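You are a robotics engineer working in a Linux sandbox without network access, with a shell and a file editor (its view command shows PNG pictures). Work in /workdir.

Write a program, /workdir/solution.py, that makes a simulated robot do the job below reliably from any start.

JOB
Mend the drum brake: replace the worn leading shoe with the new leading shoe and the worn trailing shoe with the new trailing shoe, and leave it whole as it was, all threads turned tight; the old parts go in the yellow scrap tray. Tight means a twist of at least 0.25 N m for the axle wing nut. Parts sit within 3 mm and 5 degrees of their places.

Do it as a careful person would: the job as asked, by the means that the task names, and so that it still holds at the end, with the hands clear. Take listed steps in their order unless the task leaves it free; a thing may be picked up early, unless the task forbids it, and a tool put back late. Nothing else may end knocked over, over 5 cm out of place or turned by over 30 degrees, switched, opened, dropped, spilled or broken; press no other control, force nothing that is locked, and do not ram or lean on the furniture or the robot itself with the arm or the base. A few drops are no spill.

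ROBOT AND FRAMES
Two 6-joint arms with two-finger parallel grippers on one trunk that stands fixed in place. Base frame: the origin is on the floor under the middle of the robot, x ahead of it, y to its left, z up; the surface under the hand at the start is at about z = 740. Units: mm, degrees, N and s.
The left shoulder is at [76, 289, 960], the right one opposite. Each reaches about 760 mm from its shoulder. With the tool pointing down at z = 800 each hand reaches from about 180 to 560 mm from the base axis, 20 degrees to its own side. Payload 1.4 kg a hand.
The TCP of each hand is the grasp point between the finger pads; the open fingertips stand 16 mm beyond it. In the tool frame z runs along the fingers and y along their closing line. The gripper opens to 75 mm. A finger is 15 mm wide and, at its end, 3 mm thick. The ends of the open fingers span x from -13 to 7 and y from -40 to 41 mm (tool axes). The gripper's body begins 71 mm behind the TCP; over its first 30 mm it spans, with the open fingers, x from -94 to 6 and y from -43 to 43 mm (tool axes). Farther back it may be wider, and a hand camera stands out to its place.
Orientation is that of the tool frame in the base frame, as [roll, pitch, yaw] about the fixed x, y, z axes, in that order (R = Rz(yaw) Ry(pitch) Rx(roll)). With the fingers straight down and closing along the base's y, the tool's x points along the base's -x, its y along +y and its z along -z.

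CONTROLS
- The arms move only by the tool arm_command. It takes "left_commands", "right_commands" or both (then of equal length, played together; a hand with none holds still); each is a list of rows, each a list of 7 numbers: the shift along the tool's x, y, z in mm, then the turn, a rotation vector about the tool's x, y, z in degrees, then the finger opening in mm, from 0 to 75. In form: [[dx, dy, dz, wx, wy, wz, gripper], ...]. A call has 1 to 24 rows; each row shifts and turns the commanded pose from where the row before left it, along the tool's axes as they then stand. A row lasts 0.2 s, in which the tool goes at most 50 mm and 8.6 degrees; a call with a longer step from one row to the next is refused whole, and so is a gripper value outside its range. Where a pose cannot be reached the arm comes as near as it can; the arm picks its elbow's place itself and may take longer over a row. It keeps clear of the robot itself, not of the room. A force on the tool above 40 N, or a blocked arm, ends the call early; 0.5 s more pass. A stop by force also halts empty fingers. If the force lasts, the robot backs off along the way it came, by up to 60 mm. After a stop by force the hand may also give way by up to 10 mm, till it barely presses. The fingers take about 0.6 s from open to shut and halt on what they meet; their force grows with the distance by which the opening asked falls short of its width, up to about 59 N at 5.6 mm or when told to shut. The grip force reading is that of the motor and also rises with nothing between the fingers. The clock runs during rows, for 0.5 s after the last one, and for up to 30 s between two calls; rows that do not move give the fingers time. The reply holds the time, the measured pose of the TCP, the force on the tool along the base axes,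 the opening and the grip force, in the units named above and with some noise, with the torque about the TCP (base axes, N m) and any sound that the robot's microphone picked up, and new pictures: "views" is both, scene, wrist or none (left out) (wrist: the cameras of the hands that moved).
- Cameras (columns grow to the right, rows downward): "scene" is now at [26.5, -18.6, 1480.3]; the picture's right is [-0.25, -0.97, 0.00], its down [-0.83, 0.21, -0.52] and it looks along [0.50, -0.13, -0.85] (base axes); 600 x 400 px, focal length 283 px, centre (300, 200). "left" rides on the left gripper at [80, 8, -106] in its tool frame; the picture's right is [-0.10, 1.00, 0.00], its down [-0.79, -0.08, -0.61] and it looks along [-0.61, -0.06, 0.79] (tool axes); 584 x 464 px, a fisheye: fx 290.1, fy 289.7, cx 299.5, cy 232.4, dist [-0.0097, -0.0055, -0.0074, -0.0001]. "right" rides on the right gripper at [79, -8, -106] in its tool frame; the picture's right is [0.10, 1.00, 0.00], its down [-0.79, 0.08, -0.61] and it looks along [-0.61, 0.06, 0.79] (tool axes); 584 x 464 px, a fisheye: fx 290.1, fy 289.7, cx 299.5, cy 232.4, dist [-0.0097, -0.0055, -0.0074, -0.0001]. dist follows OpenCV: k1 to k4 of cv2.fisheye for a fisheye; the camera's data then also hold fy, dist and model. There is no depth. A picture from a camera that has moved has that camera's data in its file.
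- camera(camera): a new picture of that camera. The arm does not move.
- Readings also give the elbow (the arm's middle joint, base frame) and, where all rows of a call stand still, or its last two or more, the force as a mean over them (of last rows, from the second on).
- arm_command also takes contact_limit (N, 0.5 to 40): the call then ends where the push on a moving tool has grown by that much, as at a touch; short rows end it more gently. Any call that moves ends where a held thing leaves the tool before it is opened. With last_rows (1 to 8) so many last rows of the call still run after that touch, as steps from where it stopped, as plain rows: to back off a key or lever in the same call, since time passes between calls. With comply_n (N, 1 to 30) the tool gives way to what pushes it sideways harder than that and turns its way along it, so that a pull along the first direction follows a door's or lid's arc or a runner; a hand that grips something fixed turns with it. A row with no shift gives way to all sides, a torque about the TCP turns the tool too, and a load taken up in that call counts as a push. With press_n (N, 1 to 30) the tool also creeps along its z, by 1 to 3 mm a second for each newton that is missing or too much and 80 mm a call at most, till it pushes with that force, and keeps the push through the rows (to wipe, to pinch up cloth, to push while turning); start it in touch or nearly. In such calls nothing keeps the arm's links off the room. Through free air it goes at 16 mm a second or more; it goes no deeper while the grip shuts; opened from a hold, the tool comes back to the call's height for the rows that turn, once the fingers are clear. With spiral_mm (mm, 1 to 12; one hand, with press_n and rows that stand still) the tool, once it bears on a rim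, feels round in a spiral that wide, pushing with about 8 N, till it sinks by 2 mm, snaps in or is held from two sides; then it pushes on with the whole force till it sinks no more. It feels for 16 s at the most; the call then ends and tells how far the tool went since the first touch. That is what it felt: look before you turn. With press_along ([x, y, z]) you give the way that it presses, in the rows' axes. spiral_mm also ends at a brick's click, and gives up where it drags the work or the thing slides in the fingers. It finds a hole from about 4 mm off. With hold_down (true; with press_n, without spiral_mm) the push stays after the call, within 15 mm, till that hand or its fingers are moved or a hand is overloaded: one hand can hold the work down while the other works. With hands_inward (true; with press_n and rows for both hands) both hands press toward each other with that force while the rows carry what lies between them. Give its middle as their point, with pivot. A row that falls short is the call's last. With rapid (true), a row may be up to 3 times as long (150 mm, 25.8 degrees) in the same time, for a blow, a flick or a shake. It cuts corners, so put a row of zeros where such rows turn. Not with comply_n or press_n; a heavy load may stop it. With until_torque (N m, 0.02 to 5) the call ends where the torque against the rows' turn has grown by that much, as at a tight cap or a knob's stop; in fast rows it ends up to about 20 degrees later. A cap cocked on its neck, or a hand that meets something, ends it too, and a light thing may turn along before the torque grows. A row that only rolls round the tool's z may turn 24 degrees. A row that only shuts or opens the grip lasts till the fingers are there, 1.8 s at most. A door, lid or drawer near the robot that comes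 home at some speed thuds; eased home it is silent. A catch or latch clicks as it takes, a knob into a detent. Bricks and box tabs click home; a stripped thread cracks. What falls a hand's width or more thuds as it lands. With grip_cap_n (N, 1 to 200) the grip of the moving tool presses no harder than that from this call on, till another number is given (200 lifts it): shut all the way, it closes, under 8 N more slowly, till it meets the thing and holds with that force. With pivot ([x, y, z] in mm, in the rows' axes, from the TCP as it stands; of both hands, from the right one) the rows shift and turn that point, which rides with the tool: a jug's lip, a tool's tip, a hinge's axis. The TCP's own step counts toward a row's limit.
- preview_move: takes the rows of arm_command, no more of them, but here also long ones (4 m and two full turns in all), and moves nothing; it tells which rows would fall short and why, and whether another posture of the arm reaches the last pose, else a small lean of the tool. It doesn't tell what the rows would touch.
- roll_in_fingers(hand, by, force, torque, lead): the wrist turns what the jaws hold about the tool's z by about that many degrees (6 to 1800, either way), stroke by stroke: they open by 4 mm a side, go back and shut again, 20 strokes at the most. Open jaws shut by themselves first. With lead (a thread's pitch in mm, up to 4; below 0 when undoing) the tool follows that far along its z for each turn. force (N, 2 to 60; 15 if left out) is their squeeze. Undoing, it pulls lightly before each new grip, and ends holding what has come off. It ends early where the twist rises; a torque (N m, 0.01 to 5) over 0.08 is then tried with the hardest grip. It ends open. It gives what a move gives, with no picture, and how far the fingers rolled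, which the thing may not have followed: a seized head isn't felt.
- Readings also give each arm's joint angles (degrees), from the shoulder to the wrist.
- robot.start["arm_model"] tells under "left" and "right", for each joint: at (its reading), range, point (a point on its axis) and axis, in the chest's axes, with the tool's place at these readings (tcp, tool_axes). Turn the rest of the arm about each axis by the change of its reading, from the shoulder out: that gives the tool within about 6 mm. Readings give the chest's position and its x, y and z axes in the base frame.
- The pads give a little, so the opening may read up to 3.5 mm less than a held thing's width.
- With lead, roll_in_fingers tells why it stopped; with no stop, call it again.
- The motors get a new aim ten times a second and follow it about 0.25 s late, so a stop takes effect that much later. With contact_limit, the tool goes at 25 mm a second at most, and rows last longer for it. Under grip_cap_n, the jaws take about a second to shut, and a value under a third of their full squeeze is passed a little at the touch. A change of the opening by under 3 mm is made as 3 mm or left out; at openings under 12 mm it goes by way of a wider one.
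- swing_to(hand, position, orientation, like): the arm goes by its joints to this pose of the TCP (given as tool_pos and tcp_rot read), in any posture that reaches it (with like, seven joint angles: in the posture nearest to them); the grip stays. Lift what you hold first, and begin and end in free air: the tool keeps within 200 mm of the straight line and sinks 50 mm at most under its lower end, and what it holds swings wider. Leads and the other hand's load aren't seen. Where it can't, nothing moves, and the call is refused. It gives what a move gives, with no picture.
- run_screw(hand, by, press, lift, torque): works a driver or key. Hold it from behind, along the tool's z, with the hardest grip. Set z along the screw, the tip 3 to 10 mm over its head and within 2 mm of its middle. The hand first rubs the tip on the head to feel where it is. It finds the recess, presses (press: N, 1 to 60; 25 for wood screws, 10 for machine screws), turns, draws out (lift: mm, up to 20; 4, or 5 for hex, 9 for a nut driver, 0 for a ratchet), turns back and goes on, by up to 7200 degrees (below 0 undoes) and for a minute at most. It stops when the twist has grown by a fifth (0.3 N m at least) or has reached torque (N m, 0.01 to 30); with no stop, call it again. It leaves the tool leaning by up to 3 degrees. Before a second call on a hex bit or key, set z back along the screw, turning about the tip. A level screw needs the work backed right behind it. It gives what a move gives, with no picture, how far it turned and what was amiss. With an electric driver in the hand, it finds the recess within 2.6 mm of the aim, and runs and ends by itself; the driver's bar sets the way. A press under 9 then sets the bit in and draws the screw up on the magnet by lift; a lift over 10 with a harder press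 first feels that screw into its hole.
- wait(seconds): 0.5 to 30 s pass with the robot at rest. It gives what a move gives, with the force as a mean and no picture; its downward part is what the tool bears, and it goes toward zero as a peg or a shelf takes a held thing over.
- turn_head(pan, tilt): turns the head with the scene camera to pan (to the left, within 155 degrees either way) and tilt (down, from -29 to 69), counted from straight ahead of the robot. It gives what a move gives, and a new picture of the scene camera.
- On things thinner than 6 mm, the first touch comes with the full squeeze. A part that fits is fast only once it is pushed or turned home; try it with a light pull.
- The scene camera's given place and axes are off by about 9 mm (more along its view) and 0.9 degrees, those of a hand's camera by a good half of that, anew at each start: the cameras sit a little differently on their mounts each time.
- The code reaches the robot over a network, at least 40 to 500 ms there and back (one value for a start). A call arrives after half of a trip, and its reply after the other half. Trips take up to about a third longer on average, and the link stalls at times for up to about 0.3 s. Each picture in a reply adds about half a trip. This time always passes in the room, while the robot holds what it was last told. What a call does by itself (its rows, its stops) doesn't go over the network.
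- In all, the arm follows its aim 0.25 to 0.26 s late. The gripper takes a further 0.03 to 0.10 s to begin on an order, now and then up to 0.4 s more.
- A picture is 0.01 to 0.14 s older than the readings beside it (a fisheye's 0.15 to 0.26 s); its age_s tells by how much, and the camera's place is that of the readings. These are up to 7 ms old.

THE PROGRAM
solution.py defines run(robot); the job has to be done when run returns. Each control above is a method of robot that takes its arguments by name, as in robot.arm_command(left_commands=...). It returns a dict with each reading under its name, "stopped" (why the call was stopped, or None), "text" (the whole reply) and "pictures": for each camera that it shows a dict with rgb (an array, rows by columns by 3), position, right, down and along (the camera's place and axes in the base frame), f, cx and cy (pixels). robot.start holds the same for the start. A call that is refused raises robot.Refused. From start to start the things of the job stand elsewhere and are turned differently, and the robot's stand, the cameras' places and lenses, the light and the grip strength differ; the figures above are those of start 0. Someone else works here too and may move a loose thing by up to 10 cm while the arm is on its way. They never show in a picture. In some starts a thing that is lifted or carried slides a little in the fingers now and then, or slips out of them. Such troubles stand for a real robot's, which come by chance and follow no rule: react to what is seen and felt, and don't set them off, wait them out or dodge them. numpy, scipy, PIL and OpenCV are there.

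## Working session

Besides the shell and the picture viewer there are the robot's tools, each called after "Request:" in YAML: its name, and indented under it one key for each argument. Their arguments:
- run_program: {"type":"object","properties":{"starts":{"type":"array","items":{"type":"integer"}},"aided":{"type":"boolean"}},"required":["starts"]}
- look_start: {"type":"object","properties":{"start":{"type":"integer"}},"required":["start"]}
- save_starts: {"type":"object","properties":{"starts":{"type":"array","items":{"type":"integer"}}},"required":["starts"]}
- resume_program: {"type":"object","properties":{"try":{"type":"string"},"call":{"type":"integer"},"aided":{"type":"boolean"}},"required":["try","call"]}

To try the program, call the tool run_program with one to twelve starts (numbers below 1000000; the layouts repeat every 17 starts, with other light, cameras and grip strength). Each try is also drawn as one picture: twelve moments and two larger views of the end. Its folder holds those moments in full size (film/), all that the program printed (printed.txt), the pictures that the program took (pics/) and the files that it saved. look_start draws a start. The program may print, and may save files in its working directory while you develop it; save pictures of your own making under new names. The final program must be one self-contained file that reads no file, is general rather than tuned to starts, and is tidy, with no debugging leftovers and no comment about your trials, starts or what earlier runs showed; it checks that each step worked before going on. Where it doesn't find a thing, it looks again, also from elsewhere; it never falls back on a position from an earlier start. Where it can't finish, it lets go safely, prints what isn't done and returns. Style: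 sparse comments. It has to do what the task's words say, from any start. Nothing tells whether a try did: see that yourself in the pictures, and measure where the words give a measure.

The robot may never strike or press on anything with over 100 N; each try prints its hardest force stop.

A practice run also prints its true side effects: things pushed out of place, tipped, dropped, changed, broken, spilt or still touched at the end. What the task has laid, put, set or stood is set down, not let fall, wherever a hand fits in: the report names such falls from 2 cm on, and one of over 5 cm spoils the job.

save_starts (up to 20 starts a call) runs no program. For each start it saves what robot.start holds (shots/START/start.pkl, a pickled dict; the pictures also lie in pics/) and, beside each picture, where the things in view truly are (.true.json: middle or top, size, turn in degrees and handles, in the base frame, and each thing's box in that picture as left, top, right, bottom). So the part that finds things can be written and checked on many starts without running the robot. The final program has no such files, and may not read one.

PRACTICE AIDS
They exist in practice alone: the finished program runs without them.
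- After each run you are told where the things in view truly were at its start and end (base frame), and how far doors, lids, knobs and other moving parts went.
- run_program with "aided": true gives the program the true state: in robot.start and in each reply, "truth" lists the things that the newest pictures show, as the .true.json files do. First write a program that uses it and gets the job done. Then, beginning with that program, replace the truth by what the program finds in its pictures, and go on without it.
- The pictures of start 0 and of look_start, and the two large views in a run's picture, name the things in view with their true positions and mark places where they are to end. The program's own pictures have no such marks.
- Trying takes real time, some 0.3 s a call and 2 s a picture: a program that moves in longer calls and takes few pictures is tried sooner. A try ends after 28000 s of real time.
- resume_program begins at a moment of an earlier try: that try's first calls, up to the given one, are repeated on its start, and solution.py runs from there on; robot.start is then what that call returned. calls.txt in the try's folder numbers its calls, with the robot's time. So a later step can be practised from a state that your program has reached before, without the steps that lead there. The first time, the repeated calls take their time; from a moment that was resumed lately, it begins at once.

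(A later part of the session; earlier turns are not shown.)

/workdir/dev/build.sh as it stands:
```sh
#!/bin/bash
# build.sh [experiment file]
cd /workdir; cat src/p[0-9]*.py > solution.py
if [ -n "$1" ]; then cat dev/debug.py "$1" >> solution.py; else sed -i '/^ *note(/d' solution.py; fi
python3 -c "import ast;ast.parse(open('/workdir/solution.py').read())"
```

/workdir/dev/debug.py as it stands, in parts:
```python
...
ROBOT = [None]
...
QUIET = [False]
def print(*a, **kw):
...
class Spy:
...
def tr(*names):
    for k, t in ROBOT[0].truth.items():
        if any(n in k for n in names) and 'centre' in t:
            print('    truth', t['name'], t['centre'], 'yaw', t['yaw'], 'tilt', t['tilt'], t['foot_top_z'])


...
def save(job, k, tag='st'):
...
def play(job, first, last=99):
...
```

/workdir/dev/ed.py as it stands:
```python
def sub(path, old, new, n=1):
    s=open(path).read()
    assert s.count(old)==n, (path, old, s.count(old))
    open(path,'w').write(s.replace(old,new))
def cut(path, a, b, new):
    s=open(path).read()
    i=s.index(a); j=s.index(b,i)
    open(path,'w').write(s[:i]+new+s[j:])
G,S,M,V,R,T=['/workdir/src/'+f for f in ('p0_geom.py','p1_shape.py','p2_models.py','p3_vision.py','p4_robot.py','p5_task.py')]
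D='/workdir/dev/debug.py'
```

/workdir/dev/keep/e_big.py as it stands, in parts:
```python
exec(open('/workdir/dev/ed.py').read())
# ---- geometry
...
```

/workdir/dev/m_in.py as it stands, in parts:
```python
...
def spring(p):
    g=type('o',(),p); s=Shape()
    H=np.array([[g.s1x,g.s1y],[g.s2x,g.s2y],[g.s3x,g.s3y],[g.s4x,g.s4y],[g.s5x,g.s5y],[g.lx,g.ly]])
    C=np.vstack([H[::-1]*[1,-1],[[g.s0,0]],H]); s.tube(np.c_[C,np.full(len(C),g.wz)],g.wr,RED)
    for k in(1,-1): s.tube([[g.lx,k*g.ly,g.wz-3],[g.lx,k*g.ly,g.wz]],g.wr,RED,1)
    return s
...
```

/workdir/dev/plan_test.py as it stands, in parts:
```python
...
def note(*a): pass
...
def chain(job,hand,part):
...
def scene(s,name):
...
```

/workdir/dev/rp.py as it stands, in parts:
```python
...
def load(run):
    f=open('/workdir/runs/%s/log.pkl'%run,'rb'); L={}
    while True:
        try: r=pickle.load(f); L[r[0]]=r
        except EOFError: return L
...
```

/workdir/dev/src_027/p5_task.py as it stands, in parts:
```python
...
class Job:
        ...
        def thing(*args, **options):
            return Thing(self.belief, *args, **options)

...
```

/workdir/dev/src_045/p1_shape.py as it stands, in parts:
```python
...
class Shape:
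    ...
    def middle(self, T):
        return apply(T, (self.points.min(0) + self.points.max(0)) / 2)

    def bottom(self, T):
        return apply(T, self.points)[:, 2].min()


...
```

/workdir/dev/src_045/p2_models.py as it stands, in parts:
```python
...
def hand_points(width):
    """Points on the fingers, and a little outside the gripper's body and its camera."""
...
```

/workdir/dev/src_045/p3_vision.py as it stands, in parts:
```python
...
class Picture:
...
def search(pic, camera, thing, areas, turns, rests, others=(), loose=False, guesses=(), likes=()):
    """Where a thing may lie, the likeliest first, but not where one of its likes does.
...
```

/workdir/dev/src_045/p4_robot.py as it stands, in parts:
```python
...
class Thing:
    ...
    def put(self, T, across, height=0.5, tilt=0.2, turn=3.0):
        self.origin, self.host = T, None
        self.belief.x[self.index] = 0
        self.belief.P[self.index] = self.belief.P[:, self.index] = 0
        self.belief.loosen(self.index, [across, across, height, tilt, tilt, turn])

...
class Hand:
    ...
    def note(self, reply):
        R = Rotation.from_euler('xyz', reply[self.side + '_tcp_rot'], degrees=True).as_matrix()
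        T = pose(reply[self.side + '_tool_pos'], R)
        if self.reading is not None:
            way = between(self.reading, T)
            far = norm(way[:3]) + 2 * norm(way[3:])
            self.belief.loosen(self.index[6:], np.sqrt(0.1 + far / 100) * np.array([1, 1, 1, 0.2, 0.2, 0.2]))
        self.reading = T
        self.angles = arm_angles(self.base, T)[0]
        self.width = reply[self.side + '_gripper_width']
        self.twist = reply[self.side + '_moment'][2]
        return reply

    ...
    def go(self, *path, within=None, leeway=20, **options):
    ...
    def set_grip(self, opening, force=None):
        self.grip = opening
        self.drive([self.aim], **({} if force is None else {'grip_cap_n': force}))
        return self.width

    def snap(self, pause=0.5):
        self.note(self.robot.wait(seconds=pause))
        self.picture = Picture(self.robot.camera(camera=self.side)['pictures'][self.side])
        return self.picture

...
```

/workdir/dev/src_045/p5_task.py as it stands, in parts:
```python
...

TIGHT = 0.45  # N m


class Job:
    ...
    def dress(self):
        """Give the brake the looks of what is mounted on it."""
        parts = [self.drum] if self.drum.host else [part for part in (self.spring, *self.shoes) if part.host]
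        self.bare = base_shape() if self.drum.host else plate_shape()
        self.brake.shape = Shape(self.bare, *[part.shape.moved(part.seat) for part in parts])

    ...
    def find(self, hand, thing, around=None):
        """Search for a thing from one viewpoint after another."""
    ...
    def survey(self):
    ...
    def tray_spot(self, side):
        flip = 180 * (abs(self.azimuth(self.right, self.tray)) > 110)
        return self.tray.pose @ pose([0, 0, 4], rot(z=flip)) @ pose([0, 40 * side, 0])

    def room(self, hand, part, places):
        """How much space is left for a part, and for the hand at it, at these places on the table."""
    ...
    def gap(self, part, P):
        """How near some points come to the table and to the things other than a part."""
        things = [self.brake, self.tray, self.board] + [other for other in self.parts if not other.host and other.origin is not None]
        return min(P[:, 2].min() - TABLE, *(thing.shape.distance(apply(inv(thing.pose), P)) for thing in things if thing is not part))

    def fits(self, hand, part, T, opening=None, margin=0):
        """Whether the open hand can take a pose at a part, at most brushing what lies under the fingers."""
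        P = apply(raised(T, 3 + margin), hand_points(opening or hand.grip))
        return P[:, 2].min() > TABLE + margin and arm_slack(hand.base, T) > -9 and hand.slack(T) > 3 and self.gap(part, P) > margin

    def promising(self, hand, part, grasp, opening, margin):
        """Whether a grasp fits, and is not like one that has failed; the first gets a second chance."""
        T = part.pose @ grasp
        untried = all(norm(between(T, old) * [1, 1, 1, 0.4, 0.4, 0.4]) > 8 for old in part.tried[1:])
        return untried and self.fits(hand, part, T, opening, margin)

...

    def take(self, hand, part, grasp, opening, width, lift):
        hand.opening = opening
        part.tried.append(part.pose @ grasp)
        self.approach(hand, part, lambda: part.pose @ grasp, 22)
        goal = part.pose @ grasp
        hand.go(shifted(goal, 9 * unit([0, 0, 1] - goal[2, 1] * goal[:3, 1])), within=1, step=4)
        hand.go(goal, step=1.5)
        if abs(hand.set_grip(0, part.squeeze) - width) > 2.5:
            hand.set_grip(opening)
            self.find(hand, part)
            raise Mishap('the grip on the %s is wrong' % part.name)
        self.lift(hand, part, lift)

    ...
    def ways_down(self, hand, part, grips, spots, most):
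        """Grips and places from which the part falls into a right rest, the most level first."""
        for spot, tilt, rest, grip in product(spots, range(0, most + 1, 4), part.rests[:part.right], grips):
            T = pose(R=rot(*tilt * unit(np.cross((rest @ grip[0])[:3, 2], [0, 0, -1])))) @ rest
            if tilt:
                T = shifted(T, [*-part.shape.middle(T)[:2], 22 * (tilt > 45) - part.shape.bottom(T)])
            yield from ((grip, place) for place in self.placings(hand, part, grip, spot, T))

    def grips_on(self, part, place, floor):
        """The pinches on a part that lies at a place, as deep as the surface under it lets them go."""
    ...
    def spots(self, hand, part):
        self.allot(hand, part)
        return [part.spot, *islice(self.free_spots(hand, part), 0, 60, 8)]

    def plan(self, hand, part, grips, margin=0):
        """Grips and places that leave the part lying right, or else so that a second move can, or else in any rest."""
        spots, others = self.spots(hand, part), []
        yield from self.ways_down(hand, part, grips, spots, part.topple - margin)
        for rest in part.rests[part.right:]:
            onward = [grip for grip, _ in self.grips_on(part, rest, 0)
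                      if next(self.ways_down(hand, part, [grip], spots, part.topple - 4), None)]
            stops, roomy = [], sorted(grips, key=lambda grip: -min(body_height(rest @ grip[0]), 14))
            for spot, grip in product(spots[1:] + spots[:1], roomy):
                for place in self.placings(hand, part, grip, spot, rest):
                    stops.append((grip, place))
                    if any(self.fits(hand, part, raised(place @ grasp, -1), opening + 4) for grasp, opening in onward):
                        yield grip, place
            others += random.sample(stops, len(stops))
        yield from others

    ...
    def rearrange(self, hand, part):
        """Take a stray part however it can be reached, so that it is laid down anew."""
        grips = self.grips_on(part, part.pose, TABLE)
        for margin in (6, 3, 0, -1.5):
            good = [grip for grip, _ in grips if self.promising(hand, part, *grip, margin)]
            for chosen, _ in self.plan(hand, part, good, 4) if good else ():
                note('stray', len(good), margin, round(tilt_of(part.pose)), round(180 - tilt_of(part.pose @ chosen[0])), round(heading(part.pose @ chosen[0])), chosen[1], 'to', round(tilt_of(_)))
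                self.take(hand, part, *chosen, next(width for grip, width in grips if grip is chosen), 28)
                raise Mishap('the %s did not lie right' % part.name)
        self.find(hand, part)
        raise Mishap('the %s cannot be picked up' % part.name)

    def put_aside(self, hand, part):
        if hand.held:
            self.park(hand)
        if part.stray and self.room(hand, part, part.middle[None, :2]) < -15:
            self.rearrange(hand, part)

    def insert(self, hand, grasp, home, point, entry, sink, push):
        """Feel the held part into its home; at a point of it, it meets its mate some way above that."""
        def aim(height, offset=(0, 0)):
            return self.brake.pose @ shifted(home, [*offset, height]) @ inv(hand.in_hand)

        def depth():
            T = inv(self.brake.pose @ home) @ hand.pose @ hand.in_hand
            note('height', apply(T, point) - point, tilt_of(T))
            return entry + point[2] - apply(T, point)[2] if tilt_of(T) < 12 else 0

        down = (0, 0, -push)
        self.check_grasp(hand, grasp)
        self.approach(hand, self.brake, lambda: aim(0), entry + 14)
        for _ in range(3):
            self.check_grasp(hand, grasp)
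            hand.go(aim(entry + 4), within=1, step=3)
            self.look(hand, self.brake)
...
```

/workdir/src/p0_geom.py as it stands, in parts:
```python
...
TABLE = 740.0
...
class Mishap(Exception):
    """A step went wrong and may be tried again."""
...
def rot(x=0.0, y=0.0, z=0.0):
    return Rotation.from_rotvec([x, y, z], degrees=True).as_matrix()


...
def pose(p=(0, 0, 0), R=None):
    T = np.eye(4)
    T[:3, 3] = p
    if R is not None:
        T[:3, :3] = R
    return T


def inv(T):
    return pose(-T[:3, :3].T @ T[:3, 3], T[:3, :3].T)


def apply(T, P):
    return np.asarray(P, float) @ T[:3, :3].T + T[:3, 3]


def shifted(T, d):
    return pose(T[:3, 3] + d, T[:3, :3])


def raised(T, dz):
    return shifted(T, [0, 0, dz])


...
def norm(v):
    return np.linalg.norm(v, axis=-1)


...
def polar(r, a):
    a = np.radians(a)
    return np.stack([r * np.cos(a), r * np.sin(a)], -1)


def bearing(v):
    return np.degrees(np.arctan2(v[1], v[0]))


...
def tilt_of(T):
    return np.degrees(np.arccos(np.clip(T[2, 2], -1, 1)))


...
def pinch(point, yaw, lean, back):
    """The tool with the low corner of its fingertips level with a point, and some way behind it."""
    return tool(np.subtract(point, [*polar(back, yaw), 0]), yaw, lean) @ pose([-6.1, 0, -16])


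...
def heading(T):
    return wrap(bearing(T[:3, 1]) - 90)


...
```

View /tmp/o.png

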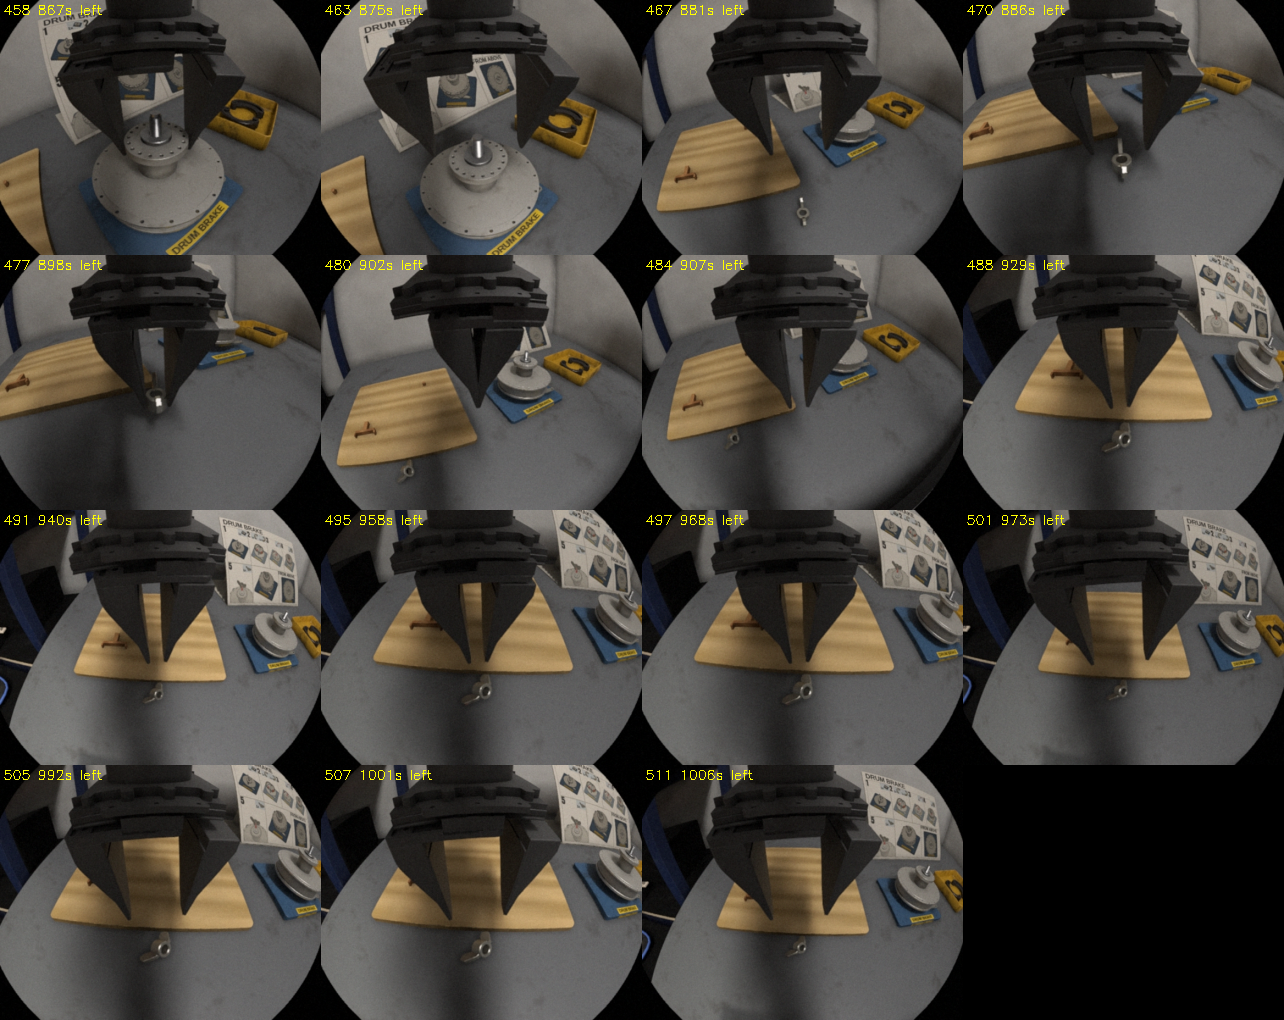

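```bash
cd /workdir && cat dev/plan_test.py; cat dev/rp.py | head -60; cat dev/bench.py | head -50; sed -n 120,200p dev/debug.py; cat dev/t4.py; ls runs/045_start600/pics | grep -n "5[0-4]._left.png" | tr '\n' ' '
```

```text
exec(open('/workdir/dev/layouts.py').read())
from collections import Counter
def note(*a): pass
def std(job,hand,part):
    az=job.azimuth(hand,job.brake)
    if part is job.nut:
        yaw=180*(abs(job.azimuth(hand,part))>90); home=pose([0,0,NUT_Z+THREAD],rot(z=az+30-yaw))
        return job.choose(hand,partial(job.nut_grasp,yaw),job.brake.pose@raised(home,25)),45
    if part is job.drum: return job.choose(hand,lambda l:pinch([0,0,43],az,l,4.6),job.brake.pose@raised(part.home,85)),75
    if part is job.spring: return job.choose(hand,lambda l:pinch([HOLE[0],0,-2.8],0,l,4),job.brake.pose@raised(part.home,25)),75
    side=1 if 'trailing' in part.name else -1; yaw=0.7*az
    return job.choose(hand,lambda l:pinch([*polar(47.9,yaw+90*side),1.5],yaw,l,5.5),job.brake.pose@raised(part.home,28)),21
def chain(job,hand,part):
    out=[]
    for n in range(5):
        g,o=std(job,hand,part)
        if job.fits(hand,part,part.pose@g,o,3*(n==0)): return out+['ok']
        grips=job.grips_on(part,part.pose,TABLE)
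        r=None
        for margin in (6,3,0,-1.5):
            good=[g for g,_ in grips if job.promising(hand,part,*g,margin)]
            r=next(job.plan(hand,part,good,4),None) if good else None
            if r: break
        if not good: return out+['NOGRIP']
        if margin<6: out.append(margin)
        if r is None: return out+['NOPLAN']
        (g,o),place=r
        rest=min(part.rests,key=lambda R:tilt_of(place@inv(R))); t=tilt_of(place@inv(rest))
        if t>3 or True:
            if t>20: rest=min(part.rests[:part.right],key=lambda R:tilt_of(place@inv(R))); t=tilt_of(place@inv(rest))
            M=place@inv(rest); ax=np.cross(M[:3,2],[0,0,1]); R=rot(*unit(ax)*t)@M[:3,:3]
            mid=part.shape.middle(place); z=TABLE+(9 if norm(mid[:2]-job.board.pose[:2,3])<150 and 'new' in part.name else 0)
            if 'worn' in part.name and (abs(apply(inv(job.tray.pose),mid)[:2])<(70,90)).all(): z=TABLE+4
            T=pose([0,0,z],R)@rest; T=shifted(T,[*(mid-part.shape.middle(T))[:2],0])
        out.append('l%d/h%d>r%d/t%d'%(180-tilt_of(part.pose@g),heading(part.pose@g),[i for i,R in enumerate(part.rests) if R is rest][0],t))
        part.put(T,1)
        if 'worn' in part.name and job.in_tray(part): return out+['ok']
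    return out+['LOOP']
def scene(s,name):
    job=layout(s); stage={'nut':1,'drum':2,'spring':3}.get(name,3)
    for p in (job.nut,job.drum,job.spring)[:stage]:
        g,o=(job.nut_grasp(0,20),45) if p is job.nut else std(job,job.near,p)
        p.put(next(job.plan(job.near,p,[(g,o)]))[1],1)
    part=next(p for p in job.parts if p.name==name)
    if part.host or 'new' in name:
        w=job.worn[1 if 'trailing' in name else -1]; w.put(w.spot@w.rests[0],1)
    job.dress()
    hand=job.near if part not in job.shoes else job.left if 'new' in name else job.right
    return job,hand,part
if __name__=='__main__':
    rng=np.random.default_rng(int(sys.argv[1]))
    for name in sys.argv[3:]:
        C=Counter()
        for it in range(int(sys.argv[2])):
            job,hand,part=scene(int(rng.integers(17)),name)
            k=int(rng.integers(len(part.rests))) if 'K' not in os.environ else int(os.environ['K'])
            while True:
                u=rng.random(); p=u*job.brake.pose[:3,3]+(1-u)*part.spot[:3,3]+[*rng.normal(0,45,2),0]; p[2]=TABLE+4*0
                T=pose(p,rot(z=rng.uniform(-180,180)))@part.rests[k]
                up=[z for z in (0,4,9) if job.gap(part,apply(raised(T,z+0.5),part.shape.points))>-0.6]
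                if up and p[0]>200: T=raised(T,up[0]); break
            part.put(T,1); t=time.time(); r=chain(job,hand,part); C[k,r[-1]]+=1
            print(name,hand.side[0],'rest',k,p[:2].round(),round(yaw_of(T@inv(part.rests[k]))),'brake',job.brake.pose[:2,3].round(),r,'%.0fs'%(time.time()-t),flush=True)
        print(sorted(C.items()))
"""Offline replay: exec this with SRC set; replay(run, state_file, hooks) reruns the program on logged replies."""
import pickle, os, json, glob, sys
SRC = globals().get('SRC', '/workdir/src')
exec(''.join(open(f).read() for f in sorted(glob.glob(SRC + '/p*.py'))))
exec(open('/workdir/dev/debug.py').read())
from PIL import Image
os.makedirs('/tmp/rp', exist_ok=True)
def load(run):
    f=open('/workdir/runs/%s/log.pkl'%run,'rb'); L={}
    while True:
        try: r=pickle.load(f); L[r[0]]=r
        except EOFError: return L
def loadpic(p):
    d=json.load(open(p[:-4]+'.json')); d['rgb']=np.array(Image.open(p).convert('RGB')); return d
class End(Exception): pass
class Replay:
    class Refused(Exception): pass
    def __init__(self, run, call):
        self.L, self.c = load(run), call
        files=sorted(glob.glob('/workdir/runs/%s/pics/*.png'%run), key=lambda f:int(os.path.basename(f).split('_')[0]))
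        files=[f for f in files if not os.path.basename(f).startswith('000')]
        self.files=dict(zip([c for c in self.L if self.L[c][1] in('camera','turn_head')], files))
        self.start=pickle.load(open('/workdir/shots/0/start.pkl','rb'))
    def __getattr__(self, name):
        def call(**kw):
            self.c+=1; CALLS[0]=self.c
            if self.c not in self.L: raise End()
            _,n,k,rep=self.L[self.c]
            if n!=name: raise End('diverged at %d'%self.c)
            rep=dict(rep)
            if self.c in self.files: rep['pictures']={kw.get('camera','scene'):loadpic(self.files[self.c])}
            return rep
        return call
def restore(run, k):
    path=glob.glob('/workdir/runs/%s/%s.pkl'%(run,'st%02d_*'%k if isinstance(k,int) else 'mi*_'+k))[0]
    call=int(path[:-4].split('_')[-1])
    robot=Replay(run,call); robot.t=0; ROBOT[0]=robot; CALLS[0]=call
    job=Job(robot); obs=objects(job)
    class U(pickle.Unpickler):
        def persistent_load(self,i): return obs[i]
    for o,d in zip(obs,U(open(path,'rb')).load()): o.__dict__.update(d)
    (upgrade(job) if 'src_027' not in SRC else None); job.dress(); os.chdir('/tmp/rp')
    return job
"""bench.py name half : search benchmark on stored pictures"""
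exec(open('/workdir/dev/rp.py').read())
TRUE={'nut':'axle wing nut','spring':'red horseshoe spring','drum':'brake drum'}
def cases(name,per=3):
    rng=np.random.default_rng(0); out=[]
    for run in sorted(r for r in os.listdir('/workdir/runs') if 30<=int(r[:3])<=32 and glob.glob('/workdir/runs/%s/st01_*'%r)):
        rp=Replay(run,0); sts=sorted((int(f[:-4].split('_')[-1]),int(f.split('/st')[-1][:2])) for f in glob.glob('/workdir/runs/%s/st[0-9]*'%run)); mine=[]
        for c,f in rp.files.items():
            _,n,k,r=rp.L[c]
            if n!='camera' or c<sts[0][0]: continue
            t=next((t for t in r.get('truth',[]) if t['name']==TRUE.get(name,name)),None)
            if not t or t['foot_top_z'][0]>755: continue
            d=json.load(open(f[:-4]+'.json')); v=np.array(t['centre'])-d['position']
            if not 170<norm(v)<340 or v@d['along']/norm(v)<0.77: continue
            if v@d['down']/norm(v)>0.05 and abs(v@d['right'])/norm(v)<0.55: continue
            mine.append((run,max(k for a,k in sts if a<=c),c,k['camera'],t['centre'],t['tilt'],round(norm(v))))
        odd=[m for m in mine if 30<m[5]<150]; rng.shuffle(mine); rng.shuffle(odd)
        out+=sorted(set(map(lambda m:(*m[:4],tuple(m[4]),*m[5:]),mine[:per]+odd[:4]+[m for m in mine if run=='032_start313'])))
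    return out
def note(*a):
    if a[0]=='fits': FITS.extend(a[1])
def one(name,case,draw=False):
    global FITS
    run,k,c,side,centre,tilt,dist=case
    job=restore(run,k); rp=ROBOT[0]; part=next(p for p in job.parts if p.name==name); hand=getattr(job,side)
    part.put(pose(centre),30); job.dress(); hand.note(rp.L[c-1][3]); pic=Picture(loadpic(rp.files[c])); hand.picture=pic; hand.snap=lambda *a: pic
    FITS=[]; t=time.time(); rng=np.random.default_rng(c)
    r=job.seek(hand,part,[(np.r_[centre[:2]+rng.uniform(-60,60,2),TABLE],150)])
    ray=unit(np.array(centre)-hand.camera[:3,3]); good=lambda p: norm(unit(p-hand.camera[:3,3])-ray)<0.09
    tr_=[f for f in FITS if good(f[2])][:1]; fa=[f for f in FITS if not good(f[2])][:1]
    ok=bool(r) and good(part.shape.middle(r[0]))
    print('%s %d t%d d%d'%(run[-3:],c,tilt,dist),'OK ' if ok else 'BAD','true',[(f[0],f[1],f[3],round(f[2][2]-centre[2])) for f in tr_],'false',[(f[0],f[1]) for f in fa],'%.0fs'%(time.time()-t),flush=True)
    if not ok or (fa and tr_ and fa[0][0]+fa[0][1]>tr_[0][0]+tr_[0][1]-0.15):
        for i,T in enumerate(r[:2]): cv2.imwrite('/tmp/rp/b_%s_%d_%d.png'%(run[-3:],c,i),overlay(pic,part.shape,inv(hand.camera)@T,hand.blockers(),'%s %d'%(run[-3:],c)))
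    return ok,tr_,fa,job,hand,part,pic,r
if __name__=='__main__':
    name=sys.argv[1]; C=cases(name,int(sys.argv[3]) if len(sys.argv)>3 else 1)[int(sys.argv[2])::2]
    R=[one(name,c)[:3] for c in C]
    print('ok',sum(r[0] for r in R),'of',len(R),'true',np.mean([r[1][0][:2] for r in R if r[1]],0)*100,'false',np.mean([r[2][0][:2] for r in R if r[2]],0)*100)
def objects(job):
    return [job, job.belief, *job.hands, job.brake, job.tray, job.board, job.nut, job.drum, job.spring, *job.shoes]


def save(job, k, tag='st'):
    obs = objects(job)

    class P(pickle.Pickler):
        def persistent_id(self, o):
            return next((i for i, x in enumerate(obs) if x is o), None)
    skip = ('robot', 'bare', 'shape', 'twin', 'picture', 'reply', 'rests', 'radius', 'weight', 'play', 'period', 'holds', 'slide', 'squeeze', 'topple', 'right', 'sure', 'props', 'tan') 
    with open('%s%02d_%d.pkl' % (tag, k, CALLS[0]), 'wb') as f:
        P(f).dump([{a: v for a, v in o.__dict__.items() if a not in skip or o is job and a == 'right'} for o in obs])


def upgrade(job):
    """Bring a state saved by an older version up to date."""
    for p in job.parts:
        p.__dict__.setdefault('tried', [])
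    if isinstance(job.blocked, list):
        job.blocked = None
        for side in (-1, 1):
            job.new[side].spot = job.new[side].spot @ pose([0, 26 * side, 0])


def begin(robot):
    """Returns the job and the first step to do."""
    robot = ROBOT[0] = Spy(robot)
    QUIET[0] = True
    if robot.start['t'] < 1:
        return Job(robot), 0
    path = open('/workdir/dev/resume.txt').read().strip()
    robot.start = pickle.load(open('/workdir/shots/0/start.pkl', 'rb'))
    job = Job(robot)
    obs = objects(job)

    class U(pickle.Unpickler):
        def persistent_load(self, i):
            return obs[i]
    for o, d in zip(obs, U(open(path, 'rb')).load()):
        o.__dict__.update(d)
    upgrade(job)
    job.dress()
    k, CALLS[0] = map(int, path.split('/')[-1][2:-4].split('_'))
    rep = robot.wait(seconds=0.5)
    for h in job.hands:
        h.note(rep)
    if '/mi' in path:
        STEP[0] = k
        try:
            job.recover(job.active)
        except Mishap as e:
            print('MISHAP in first recovery', e)
    return job, k


STEP = [0]
_recover0 = Job.recover


def _recover(self, hand):
    save(self, STEP[0], 'mi')
    return _recover0(self, hand)


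Job.recover = _recover


def play(job, first, last=99):
    for k, (name, step) in list(enumerate(job.steps()))[first:last]:
        print('STEP', k, name, '@%d' % CALLS[0], 't %.0f' % ROBOT[0].t)
        try:
            STEP[0] = k
            job.attempt(step)
        except (Trouble, Mishap) as e:
            print('FAILED', k, name, repr(e), '@%d' % CALLS[0])
            job.let_go()
            return False
        except Exception:
            print(traceback.format_exc())
            return False


_rng = [None]
PLAN, LIFTS = {}, {}
_lift, _drive = Job.lift, Hand.drive


class Seq:
    def __init__(self, v): self.v = list(v)
    def __float__(self): return float(self.v.pop(0) if len(self.v) > 1 else self.v[0])


def lift(self, hand, part, height):
    key = part.name + ('-out' if part.host else '-in')
    LIFTS['now'] = key
    return _lift(self, hand, part, height)


def drive(self, aims, **options):
    key = LIFTS.get('now')
    if self.held and key in PLAN and len(aims) > 4:
        if PLAN[key] < len(aims) - 3:
            n, g = min(PLAN.pop(key), 20), self.grip
            self.grip = Seq([g] * n + [min(self.width + 12, 75)])
            try:
                _drive(self, aims[:n + 3])
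            except Mishap:
                pass
            print('    INJECT', key, (self.pose @ self.in_hand)[:3, 3] - [0, 0, TABLE], '@%d' % CALLS[0])
            self.set_grip(0)
            raise Mishap('injected')
        PLAN[key] = max(0, PLAN[key] - (len(aims) - 3))
    return _drive(self, aims, **options)


Job.lift, Hand.drive = lift, drive
_recover1 = Job.recover


def recover(self, hand):
    part = hand.held
    try:
        _recover1(self, hand)
    finally:
        if part: tr(part.name)


Job.recover = recover


def run(robot):
    rng = np.random.default_rng(int(abs(robot.start['left_force'][0] * 1000 + robot.start['pictures']['left']['rgb'].sum())))
    keys = ['nut-out', 'drum-out', 'spring-out', 'worn leading shoe-out', 'worn trailing shoe-out', 'new leading shoe-in',
            'new trailing shoe-in', 'spring-in', 'drum-in', 'nut-in']
    odds = np.array([2, .5, 2, 1, 1, 1.5, 1.5, 2, .5, 2])
    if robot.start['t'] < 1:
        PLAN.update({str(k): int(rng.integers(10, 30)) for k in rng.choice(keys, 4, replace=False, p=odds / odds.sum())})
    print('PLAN', PLAN)
    job, first = begin(robot)
    play(job, first, 11)
    tr('')
164:508_left.png 166:513_left.png 168:518_left.png 170:521_left.png 172:528_left.png 174:531_left.png 176:535_left.png 178:540_left.png 180:543_left.png 182:547_left.png 184:549_left.png 
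```

```bash
cd /workdir && cat dev/layouts.py; cat > dev/x14.py <<'E'
exec(open('/workdir/dev/plan_test.py').read())
from PIL import Image
import json
def loadpic(p):
    d=json.load(open(p[:-4]+'.json')); d['rgb']=np.array(Image.open(p).convert('RGB')); return d
job,hand,part=scene(600%17,'nut')
print(job.brake.pose[:3,3], job.board.pose[:3,3], hand.side, part.spot[:3,3])
for p in (job.drum, job.spring): p.host=job.brake
job.dress()
calls=[l.split() for l in open('/workdir/runs/045_start600/calls.txt')]
shots=[int(c[0]) for c in calls if c[3] in('camera','turn_head')]
import glob
files=sorted((f for f in glob.glob('/workdir/runs/045_start600/pics/*.png') if not os.path.basename(f).startswith('000')),key=lambda f:int(os.path.basename(f).split('_')[0]))
f=dict(zip(shots,files))[495]
pic=Picture(loadpic(f))
r=search(pic,pic.place,part,[(np.array([372,346,TABLE]),40)],range(10,360,20),part.rests,loose=True)
T=r[0]; print(part.shape.middle(T), tilt_of(T), T[:3,:3].round(2), part.shape.bottom(T))
T=shifted(T,[*(np.array([372,346])-part.shape.middle(T)[:2]),TABLE-part.shape.bottom(T)])
pickle.dump(T,open('/tmp/T600.pkl','wb'))
part.put(T,1)
print(chain(job,hand,part))
E
python3 dev/x14.py
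```

```text
exec(open('/workdir/dev/rp.py').read())
import time
def layout(s):
    class Rb: pass
    rb=Rb(); rb.start=pickle.load(open('/workdir/shots/%d/start.pkl'%s,'rb')); job=Job(rb)
    tru={}
    for f in glob.glob('/workdir/shots/%d/pics/*.true.json'%s):
        d=json.load(open(f)); d=d if isinstance(d,list) else next(v for v in d.values() if isinstance(v,list))
        tru.update({t['name']:t for t in d})
    for th,n in ((job.brake,'brake back plate'),(job.tray,'yellow scrap tray'),(job.board,'brake parts board')):
        if n not in tru: return None
        th.put(pose([*tru[n]['centre'][:2],TABLE],rot(z=tru[n]['yaw']+90)),1)
    job.near=min(job.hands,key=lambda h: norm(job.brake.pose[:3,3]-h.base))
    for side,shoe in job.new.items():
        shoe.put(job.board.pose@pose([-69,-57+15.5*side,17.8]),1)
        shoe.spot=shoe.pose@pose([0,36*side,-8.8]); job.worn[side].spot=job.tray_spot(side)
    for part in (job.drum,job.spring,job.nut): job.allot(job.near,part)
    return jobTraceback (most recent call last):
  File "/workdir/dev/x14.py", line 1, in <module>
    exec(open('/workdir/dev/plan_test.py').read())
    ~~~~^^^^^^^^^^^^^^^^^^^^^^^^^^^^^^^^^^^^^^^^^^
  File "<string>", line 51, in <module>
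IndexError: list index out of range
```

```bash
cd /workdir && sed -i "1s/.*/__name__='x'; exec(open('\/workdir\/dev\/plan_test.py').read())/" dev/x14.py && python3 dev/x14.py
```

```text
[492.  64. 740.] [549. 362. 740.] left [343. 260. 740.]
[367.  346.7 741. ] 128.08254614838683 [[ 0.9 -0.3  0.4]
 [-0.5 -0.5  0.7]
 [-0.  -0.8 -0.6]] 732.0433346961144
['NOGRIP']
```

```bash
cd /workdir && nproc && (timeout 500 python3 dev/plan_test.py 1 70 nut > /tmp/pt_nut.txt 2>&1 & timeout 500 python3 dev/plan_test.py 2 40 spring "new leading shoe" > /tmp/pt_b.txt 2>&1; wait); grep -v "'ok'\] " /tmp/pt_nut.txt /tmp/pt_b.txt | cut -c1-260; wc -l /tmp/pt_*.txt
```

```text
2
/tmp/pt_nut.txt:nut r rest 4 [ 476. -194.] 109 brake [512. -91.] ['NOGRIP'] 0s
/tmp/pt_nut.txt:nut l rest 5 [425. 159.] -28 brake [524.  70.] ['l9/h-27>r5/t0', 'l9/h-12>r5/t0', 'l34/h2>r4/t0', 'l0/h56>r1/t0', 'l30/h-21>r0/t7', 'LOOP'] 39s
/tmp/pt_nut.txt:nut r rest 4 [398. -98.] 122 brake [495. -56.] ['l39/h32>r1/t0', 'l0/h6>r1/t0', 'l0/h6>r1/t0', 'l0/h6>r1/t0', 'l0/h6>r1/t0', 'LOOP'] 1s
/tmp/pt_nut.txt:nut l rest 5 [319. 209.] -74 brake [530.  68.] ['l4/h-73>r5/t0', 'l25/h7>r5/t0', 'l40/h-127>r4/t0', 'l0/h-127>r1/t0', 'l30/h-21>r0/t7', 'LOOP'] 54s
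/tmp/pt_nut.txt:nut l rest 5 [459. 195.] -39 brake [502.  67.] ['l4/h-38>r5/t0', 'l45/h-105>r5/t0', 'l34/h-38>r4/t0', 'l0/h-135>r1/t0', 'l24/h-8>r0/t15', 'LOOP'] 22s
/tmp/pt_nut.txt:nut l rest 4 [465. 190.] -174 brake [485.  77.] ['NOGRIP'] 0s
/tmp/pt_nut.txt:nut r rest 5 [ 323. -269.] 25 brake [495. -56.] ['l40/h-64>r4/t0', 'l0/h128>r1/t0', 'l0/h6>r1/t0', 'l0/h6>r1/t0', 'l0/h6>r1/t0', 'LOOP'] 12s
/tmp/pt_nut.txt:nut l rest 5 [309. 183.] -85 brake [524.  70.] ['l15/h5>r5/t0', 'l9/h-93>r5/t0', 'l35/h68>r4/t0', 'l0/h23>r1/t0', 'l30/h-21>r0/t7', 'LOOP'] 47s
/tmp/pt_nut.txt:nut r rest 4 [ 434. -137.] -160 brake [492. -31.] ['NOGRIP'] 0s
/tmp/pt_nut.txt:nut l rest 5 [368. 124.] -179 brake [485.  27.] ['l39/h-89>r5/t0', 'l9/h40>r5/t0', 'l45/h31>r4/t0', 'l0/h-133>r1/t0', 'l24/h-13>r0/t15', 'LOOP'] 27s
/tmp/pt_nut.txt:nut l rest 5 [322. 224.] -38 brake [492.  64.] ['l15/h-37>r5/t0', 'l0/h-122>r5/t0', 'l4/h-1>r5/t0', 'l45/h72>r4/t0', 'l4/h-63>r1/t0', 'LOOP'] 39s
/tmp/pt_nut.txt:nut r rest 1 [ 373. -296.] -173 brake [495. -56.] ['l0/h-82>r1/t0', 'l0/h6>r1/t0', 'l0/h6>r1/t0', 'l0/h6>r1/t0', 'l0/h6>r1/t0', 'LOOP'] 1s
/tmp/pt_nut.txt:nut r rest 4 [ 418. -215.] -116 brake [492. -31.] ['l39/h-26>r1/t0', 'l0/h12>r1/t0', 'l0/h12>r1/t0', 'l0/h12>r1/t0', 'l0/h12>r1/t0', 'LOOP'] 2s
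/tmp/pt_nut.txt:nut r rest 5 [ 411. -183.] -1 brake [506. -80.] ['l0/h88>r5/t0', 'l0/h125>r5/t0', 'l34/h5>r4/t0', 'l4/h110>r1/t0', 'l39/h-114>r0/t0', 'LOOP'] 9s
/tmp/pt_nut.txt:[((0, 'ok'), 13), ((1, 'LOOP'), 1), ((1, 'ok'), 11), ((2, 'ok'), 12), ((3, 'ok'), 7), ((4, 'LOOP'), 2), ((4, 'NOGRIP'), 3), ((4, 'ok'), 8), ((5, 'LOOP'), 8), ((5, 'ok'), 5)]
/tmp/pt_b.txt:spring r rest 0 [ 580. -110.] -50 brake [512. -91.] ['NOGRIP'] 1s
/tmp/pt_b.txt:spring r rest 1 [ 314. -209.] 137 brake [503. -84.] ['l0/h-42>r1/t0', 'l0/h133>r1/t0', 'l0/h133>r1/t0', 'l0/h133>r1/t0', 'l0/h133>r1/t0', 'LOOP'] 9s
/tmp/pt_b.txt:[((0, 'NOGRIP'), 1), ((0, 'ok'), 20), ((1, 'LOOP'), 1), ((1, 'ok'), 18)]
/tmp/pt_b.txt:new leading shoe l rest 3 [646. -98.] 44 brake [512. -91.] ['NOGRIP'] 0s
/tmp/pt_b.txt:new leading shoe l rest 3 [497. 189.] 34 brake [485.  77.] ['l20/h-121>r3/t0', 'l5/h-33>r3/t0', 'l50/h-12>r3/t0', 'l10/h-12>r3/t0', 'l5/h-48>r3/t0', 'LOOP'] 42s
/tmp/pt_b.txt:new leading shoe l rest 3 [510. 136.] 159 brake [514.  13.] ['l9/h4>r3/t0', 'l10/h-136>r3/t0', 'l9/h-174>r3/t0', 'l30/h-72>r3/t0', 'l30/h40>r1/t0', 'LOOP'] 35s
/tmp/pt_b.txt:[((0, 'ok'), 9), ((1, 'ok'), 12), ((2, 'ok'), 8), ((3, 'LOOP'), 2), ((3, 'NOGRIP'), 1), ((3, 'ok'), 8)]
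   82 /tmp/pt_b.txt
   71 /tmp/pt_nut.txt
  153 total
```

```bash
cd /workdir && cat > dev/x15.py <<'E'
__name__='x'; exec(open('/workdir/dev/plan_test.py').read())
job,hand,part=scene(15,'nut')
print(job.brake.pose[:3,3], hand.side, part.spot[:3,3], job.drum.middle, job.spring.middle)
part.put(pose([373,-296,TABLE],rot(z=-173))@part.rests[1],1)
print(chain(job,hand,part), part.middle)
grips=job.grips_on(part,part.pose,TABLE)
for margin in (6,3,0,-1.5):
    t=time.time()
    good=[g for g,_ in grips if job.promising(hand,part,*g,margin)]
    print(margin,len(grips),len(good),time.time()-t, next(job.ways_down(hand,part,good,job.spots(hand,part),part.topple-4),None) is not None)
E
python3 dev/x15.py
```

```text
[495. -56. 740.] right [ 343. -270.  740.] [495.  -56.  805.2] [498.  -55.8 785.6]
['l0/h-83>r1/t0', 'l0/h6>r1/t0', 'l0/h6>r1/t0', 'l0/h6>r1/t0', 'l0/h6>r1/t0', 'LOOP'] [ 345.1 -269.8  749.6]
6 44 16 0.07315564155578613 False
3 44 16 0.07353568077087402 False
0 44 17 0.07662701606750488 True
-1.5 44 17 0.07200360298156738 True
```

```bash
cd /workdir && python3 - <<'E'
exec(open('/workdir/dev/ed.py').read())
sub(T, '''raised(place @ grasp, -1), opening + 4) for grasp, opening in onward):''', '''raised(place @ grasp, -1), opening + 4, 8) for grasp, opening in onward):''')
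sub(T, '''    def take(self, hand, part, grasp, opening, width, lift):
        hand.opening = opening
''', '''    def reach(self, hand, part, grasp, opening):
        hand.opening = opening
''')
sub(T, '''        hand.go(goal, step=1.5)
        if abs(hand.set_grip(0, part.squeeze)''', '''        hand.go(goal, step=1.5)

    def take(self, hand, part, grasp, opening, width, lift):
        self.reach(hand, part, grasp, opening)
        if abs(hand.set_grip(0, part.squeeze)''')
sub(T, '''                raise Mishap('the %s did not lie right' % part.name)
        self.find(hand, part)
        raise Mishap('the %s cannot be picked up' % part.name)
''', '''                raise Mishap('the %s did not lie right' % part.name)
        for grasp, stroke in islice(self.pushes(hand, part, [grip for grip, _ in grips]), 1):
            note('push', stroke, (part.pose @ grasp @ pose([6.1, 0, 16]))[:3, 3], round(heading(part.pose @ grasp)))
            self.reach(hand, part, grasp, 3)
            hand.go(shifted(part.pose @ grasp, stroke), step=2)
        self.find(hand, part)
        raise Mishap('the %s cannot be picked up' % part.name)

    def pushes(self, hand, part, grips):
        """Poses and strokes with which the shut fingers move a hemmed-in part to where more grips fit."""
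        P, ways = apply(part.pose, part.shape.points), np.c_[polar(1, np.arange(0, 360, 20)), np.zeros(18)]
        free = [way for way in ways if min(self.gap(part, P + [0, 0, 3] + d * way) for d in range(5, PUSH, 7)) > 0]

        def gain(way):
            count = sum(self.fits(hand, part, shifted(part.pose @ grasp, PUSH * way), opening, 3) for grasp, opening in grips)
            return count > 0, self.room(hand, part, (part.middle + PUSH * way)[None, :2])[0]

        for way, level in product(sorted(free, key=gain, reverse=True), P[:, 2].min() + [1, 5, 11, 14]):
            high = P[P[:, 2] > level + 2]
            for turn, back in product((0, -30, 30, -60, 60, -90, 90), range(4, part.radius + 25, 3)) if len(high) else ():
                T = pinch([*(high.mean(0) - back * way)[:2], level], bearing(P[0] - hand.base) + turn, 20, 4)
                near = [norm(apply(shifted(T, d * way), hand_points(3))[:, None] - high).min() for d in (0, 8)]
                if near[0] > 5 and near[1] < 2 and self.promising(hand, part, inv(part.pose) @ raised(T, -2.5), 3, 2):
                    if all(self.fits(hand, part, shifted(T, d * way - [0, 0, 2.5]), 3) for d in range(8, PUSH + 9, 8)):
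                        yield inv(part.pose) @ T, (PUSH + 6) * way
''')
sub(T, '''TIGHT = 0.45  # N m
''', '''TIGHT = 0.45  # N m
PUSH = 32  # how far a hemmed-in part is moved
''')
s=open('dev/plan_test.py').read()
s=s.replace("for n in range(5):","for n in range(8):").replace("""        if not good: return out+['NOGRIP']
        if margin<6: out.append(margin)
        if r is None: return out+['NOPLAN']
""","""        if r is None:
            t0=time.time(); p=next(job.pushes(hand,part,[g for g,_ in grips]),None)
            if p is None: return out+['%.0fs'%(time.time()-t0),'NOPLAN' if good else 'NOGRIP']
            tip=(part.pose@p[0]@pose([6.1,0,16]))[:3,3]-[*part.middle[:2],TABLE]
            out.append('push%d/%s/h%d/%.0fs'%(bearing(p[1]),tip.round().astype(int).tolist(),heading(part.pose@p[0]),time.time()-t0)); part.put(shifted(part.pose,0.8*p[1]),1); continue
        if margin<6: out.append(margin)
""")
open('dev/plan_test.py','w').write(s)
E
python3 dev/x14.py; python3 dev/x15.py
```

```text
[492.  64. 740.] [549. 362. 740.] left [343. 260. 740.]
[367.  346.7 741. ] 128.08254614838683 [[ 0.9 -0.3  0.4]
 [-0.5 -0.5  0.7]
 [-0.  -0.8 -0.6]] 732.0433346961144
['push140/[15, -23, 11]/h7/2s', 'l1/h58>r1/t0', 'l25/h21>r0/t15', 'ok']
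[495. -56. 740.] right [ 343. -270.  740.] [495.  -56.  805.2] [498.  -55.8 785.6]
['l0/h-83>r1/t0', 'l30/h6>r0/t15', 'ok'] [ 343.  -270.   752.1]
6 78 46 0.17644667625427246 True
3 78 47 0.17656874656677246 True
0 78 50 0.1780393123626709 True
-1.5 78 50 0.1954805850982666 True
```

```bash
cd /workdir && cat > dev/x16.py <<'E'
__name__='x'; exec(open('/workdir/dev/plan_test.py').read())
job,hand,part=scene(600%17,'nut')
part.put(pickle.load(open('/tmp/T600.pkl','rb')),1)
grips=[g for g,_ in job.grips_on(part,part.pose,TABLE)]
P=apply(part.pose,part.shape.points); print(P.min(0),P.max(0))
for a in range(0,360,20):
    way=np.r_[polar(1,a),0]
    print(a, round(min(job.gap(part, P + [0, 0, 3] + d * way) for d in range(5, PUSH, 7)),1), sum(job.fits(hand, part, shifted(part.pose @ grasp, PUSH * way), opening, 3) for grasp, opening in grips), job.room(hand, part, (part.middle + PUSH * way)[None, :2]))
for p in islice(job.pushes(hand,part,grips),12):
    print(round(bearing(p[1])), ((part.pose@p[0]@pose([6.1,0,16]))[:3,3]-[*part.middle[:2],TABLE]).round(), round(heading(part.pose@p[0])))
E
python3 dev/x16.py
```

```text
[352.6 330.7 740. ] [396.6 365.8 764. ]
0 -4.3 0 [-38.]
20 -4.3 0 [-38.]
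40 -4.3 0 [-35.5]
60 -4.0 0 [-27.]
80 -2.1 0 [-16.6]
100 3.0 0 [-5.4]
120 3.0 17 [5.]
140 3.0 20 [13.5]
160 3.0 21 [12.7]
180 3.0 23 [9.8]
200 3.0 24 [11.]
220 3.0 24 [13.5]
240 3.0 24 [5.]
260 3.0 0 [-5.4]
280 -2.1 0 [-16.6]
300 -4.0 0 [-27.]
320 -4.3 0 [-35.5]
340 -4.3 0 [-38.]
140 [ 15. -23.  11.] 7
140 [ 15. -21.  11.] -23
140 [ 17. -23.  11.] -23
140 [ 13. -23.  11.] 37
140 [ 16. -25.  11.] 37
140 [ 16. -19.  11.] -53
140 [ 17. -26.  11.] 67
140 [ 18. -18.  11.] -83
140 [ 22. -28.  11.] 97
140 [ 24. -30.  11.] 97
140 [ 12. -22.  14.] 7
140 [ 12. -20.  14.] -23
```

```bash
cd /workdir && cat > dev/t5.py <<'E'


def run(robot):
    robot = ROBOT[0] = Spy(robot)
    QUIET[0] = True
    robot.start = pickle.load(open('/workdir/shots/0/start.pkl', 'rb'))
    job = Job(robot)
    rep = robot.wait(seconds=0.5)
    for h in job.hands:
        h.note(rep)
        h.aim = h.angles
        h.note(robot.swing_to(hand=h.side, position=rep[h.side + '_tool_pos'], orientation=rep[h.side + '_tcp_rot']))
        h.set_grip(75)
        h.snap()
    find = Job.find

    def skip(self, hand, thing, around=None):
        if thing in self.shoes:
            return thing.put(pose([900, 900, 750]), 1)
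        return find(self, hand, thing, around)
    Job.find = skip
    job.nut.put(pose([343, 260, TABLE]), 30)
    job.survey()
    Job.find = find
    for side in (-1, 1):
        job.new[side].host = job.brake
        job.worn[side].put(job.tray_spot(side) @ job.worn[side].rests[0], 3)
    job.dress()
    job.find(job.left, job.nut)
    save(job, 10)
    play(job, 10)
    tr('')
E
dev/build.sh dev/t5.py
```

```text
(no output)
```

Request:
resume_program:
  try: "045_start600"
  call: 484
  aided: true

```text
start 600: the program ran to its end; ended at 1709 s after 344 calls; force stops 0; side effects: none; picture: runs/046_start600/film.png
truly, at the start (base frame, mm): brake back plate middle [492.0, 64.0, 798.0], turned -85.0 degrees; new leading shoe middle [479.0, 266.0, 758.0], turned -90.0 degrees; new trailing shoe middle [479.0, 349.0, 758.0], turned 90.0 degrees; brake drum middle [492.0, 64.0, 807.0], turned -85.0 degrees; axle wing nut middle [492.0, 64.0, 849.0], turned -85.0 degrees; tray top [536.0, -204.0, 744.0], turned -78.0 degrees; brake parts board middle [549.0, 362.0, 749.0], turned -90.0 degrees; yellow scrap tray middle [536.0, -204.0, 757.0], turned -78.0 degrees
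truly, at the end (base frame, mm): brake back plate middle [492.0, 64.0, 798.0], turned -85.0 degrees; brake drum middle [492.0, 65.0, 807.0], turned -86.0 degrees; axle wing nut middle [492.0, 64.0, 849.0], turned 162.0 degrees; worn leading shoe middle [541.0, -247.0, 753.0], turned -77.0 degrees; worn trailing shoe middle [527.0, -166.0, 753.0], turned 102.0 degrees; tray top [536.0, -204.0, 744.0], turned -78.0 degrees; brake parts board middle [549.0, 362.0, 749.0], turned -90.0 degrees; yellow scrap tray middle [536.0, -204.0, 757.0], turned -78.0 degrees
```

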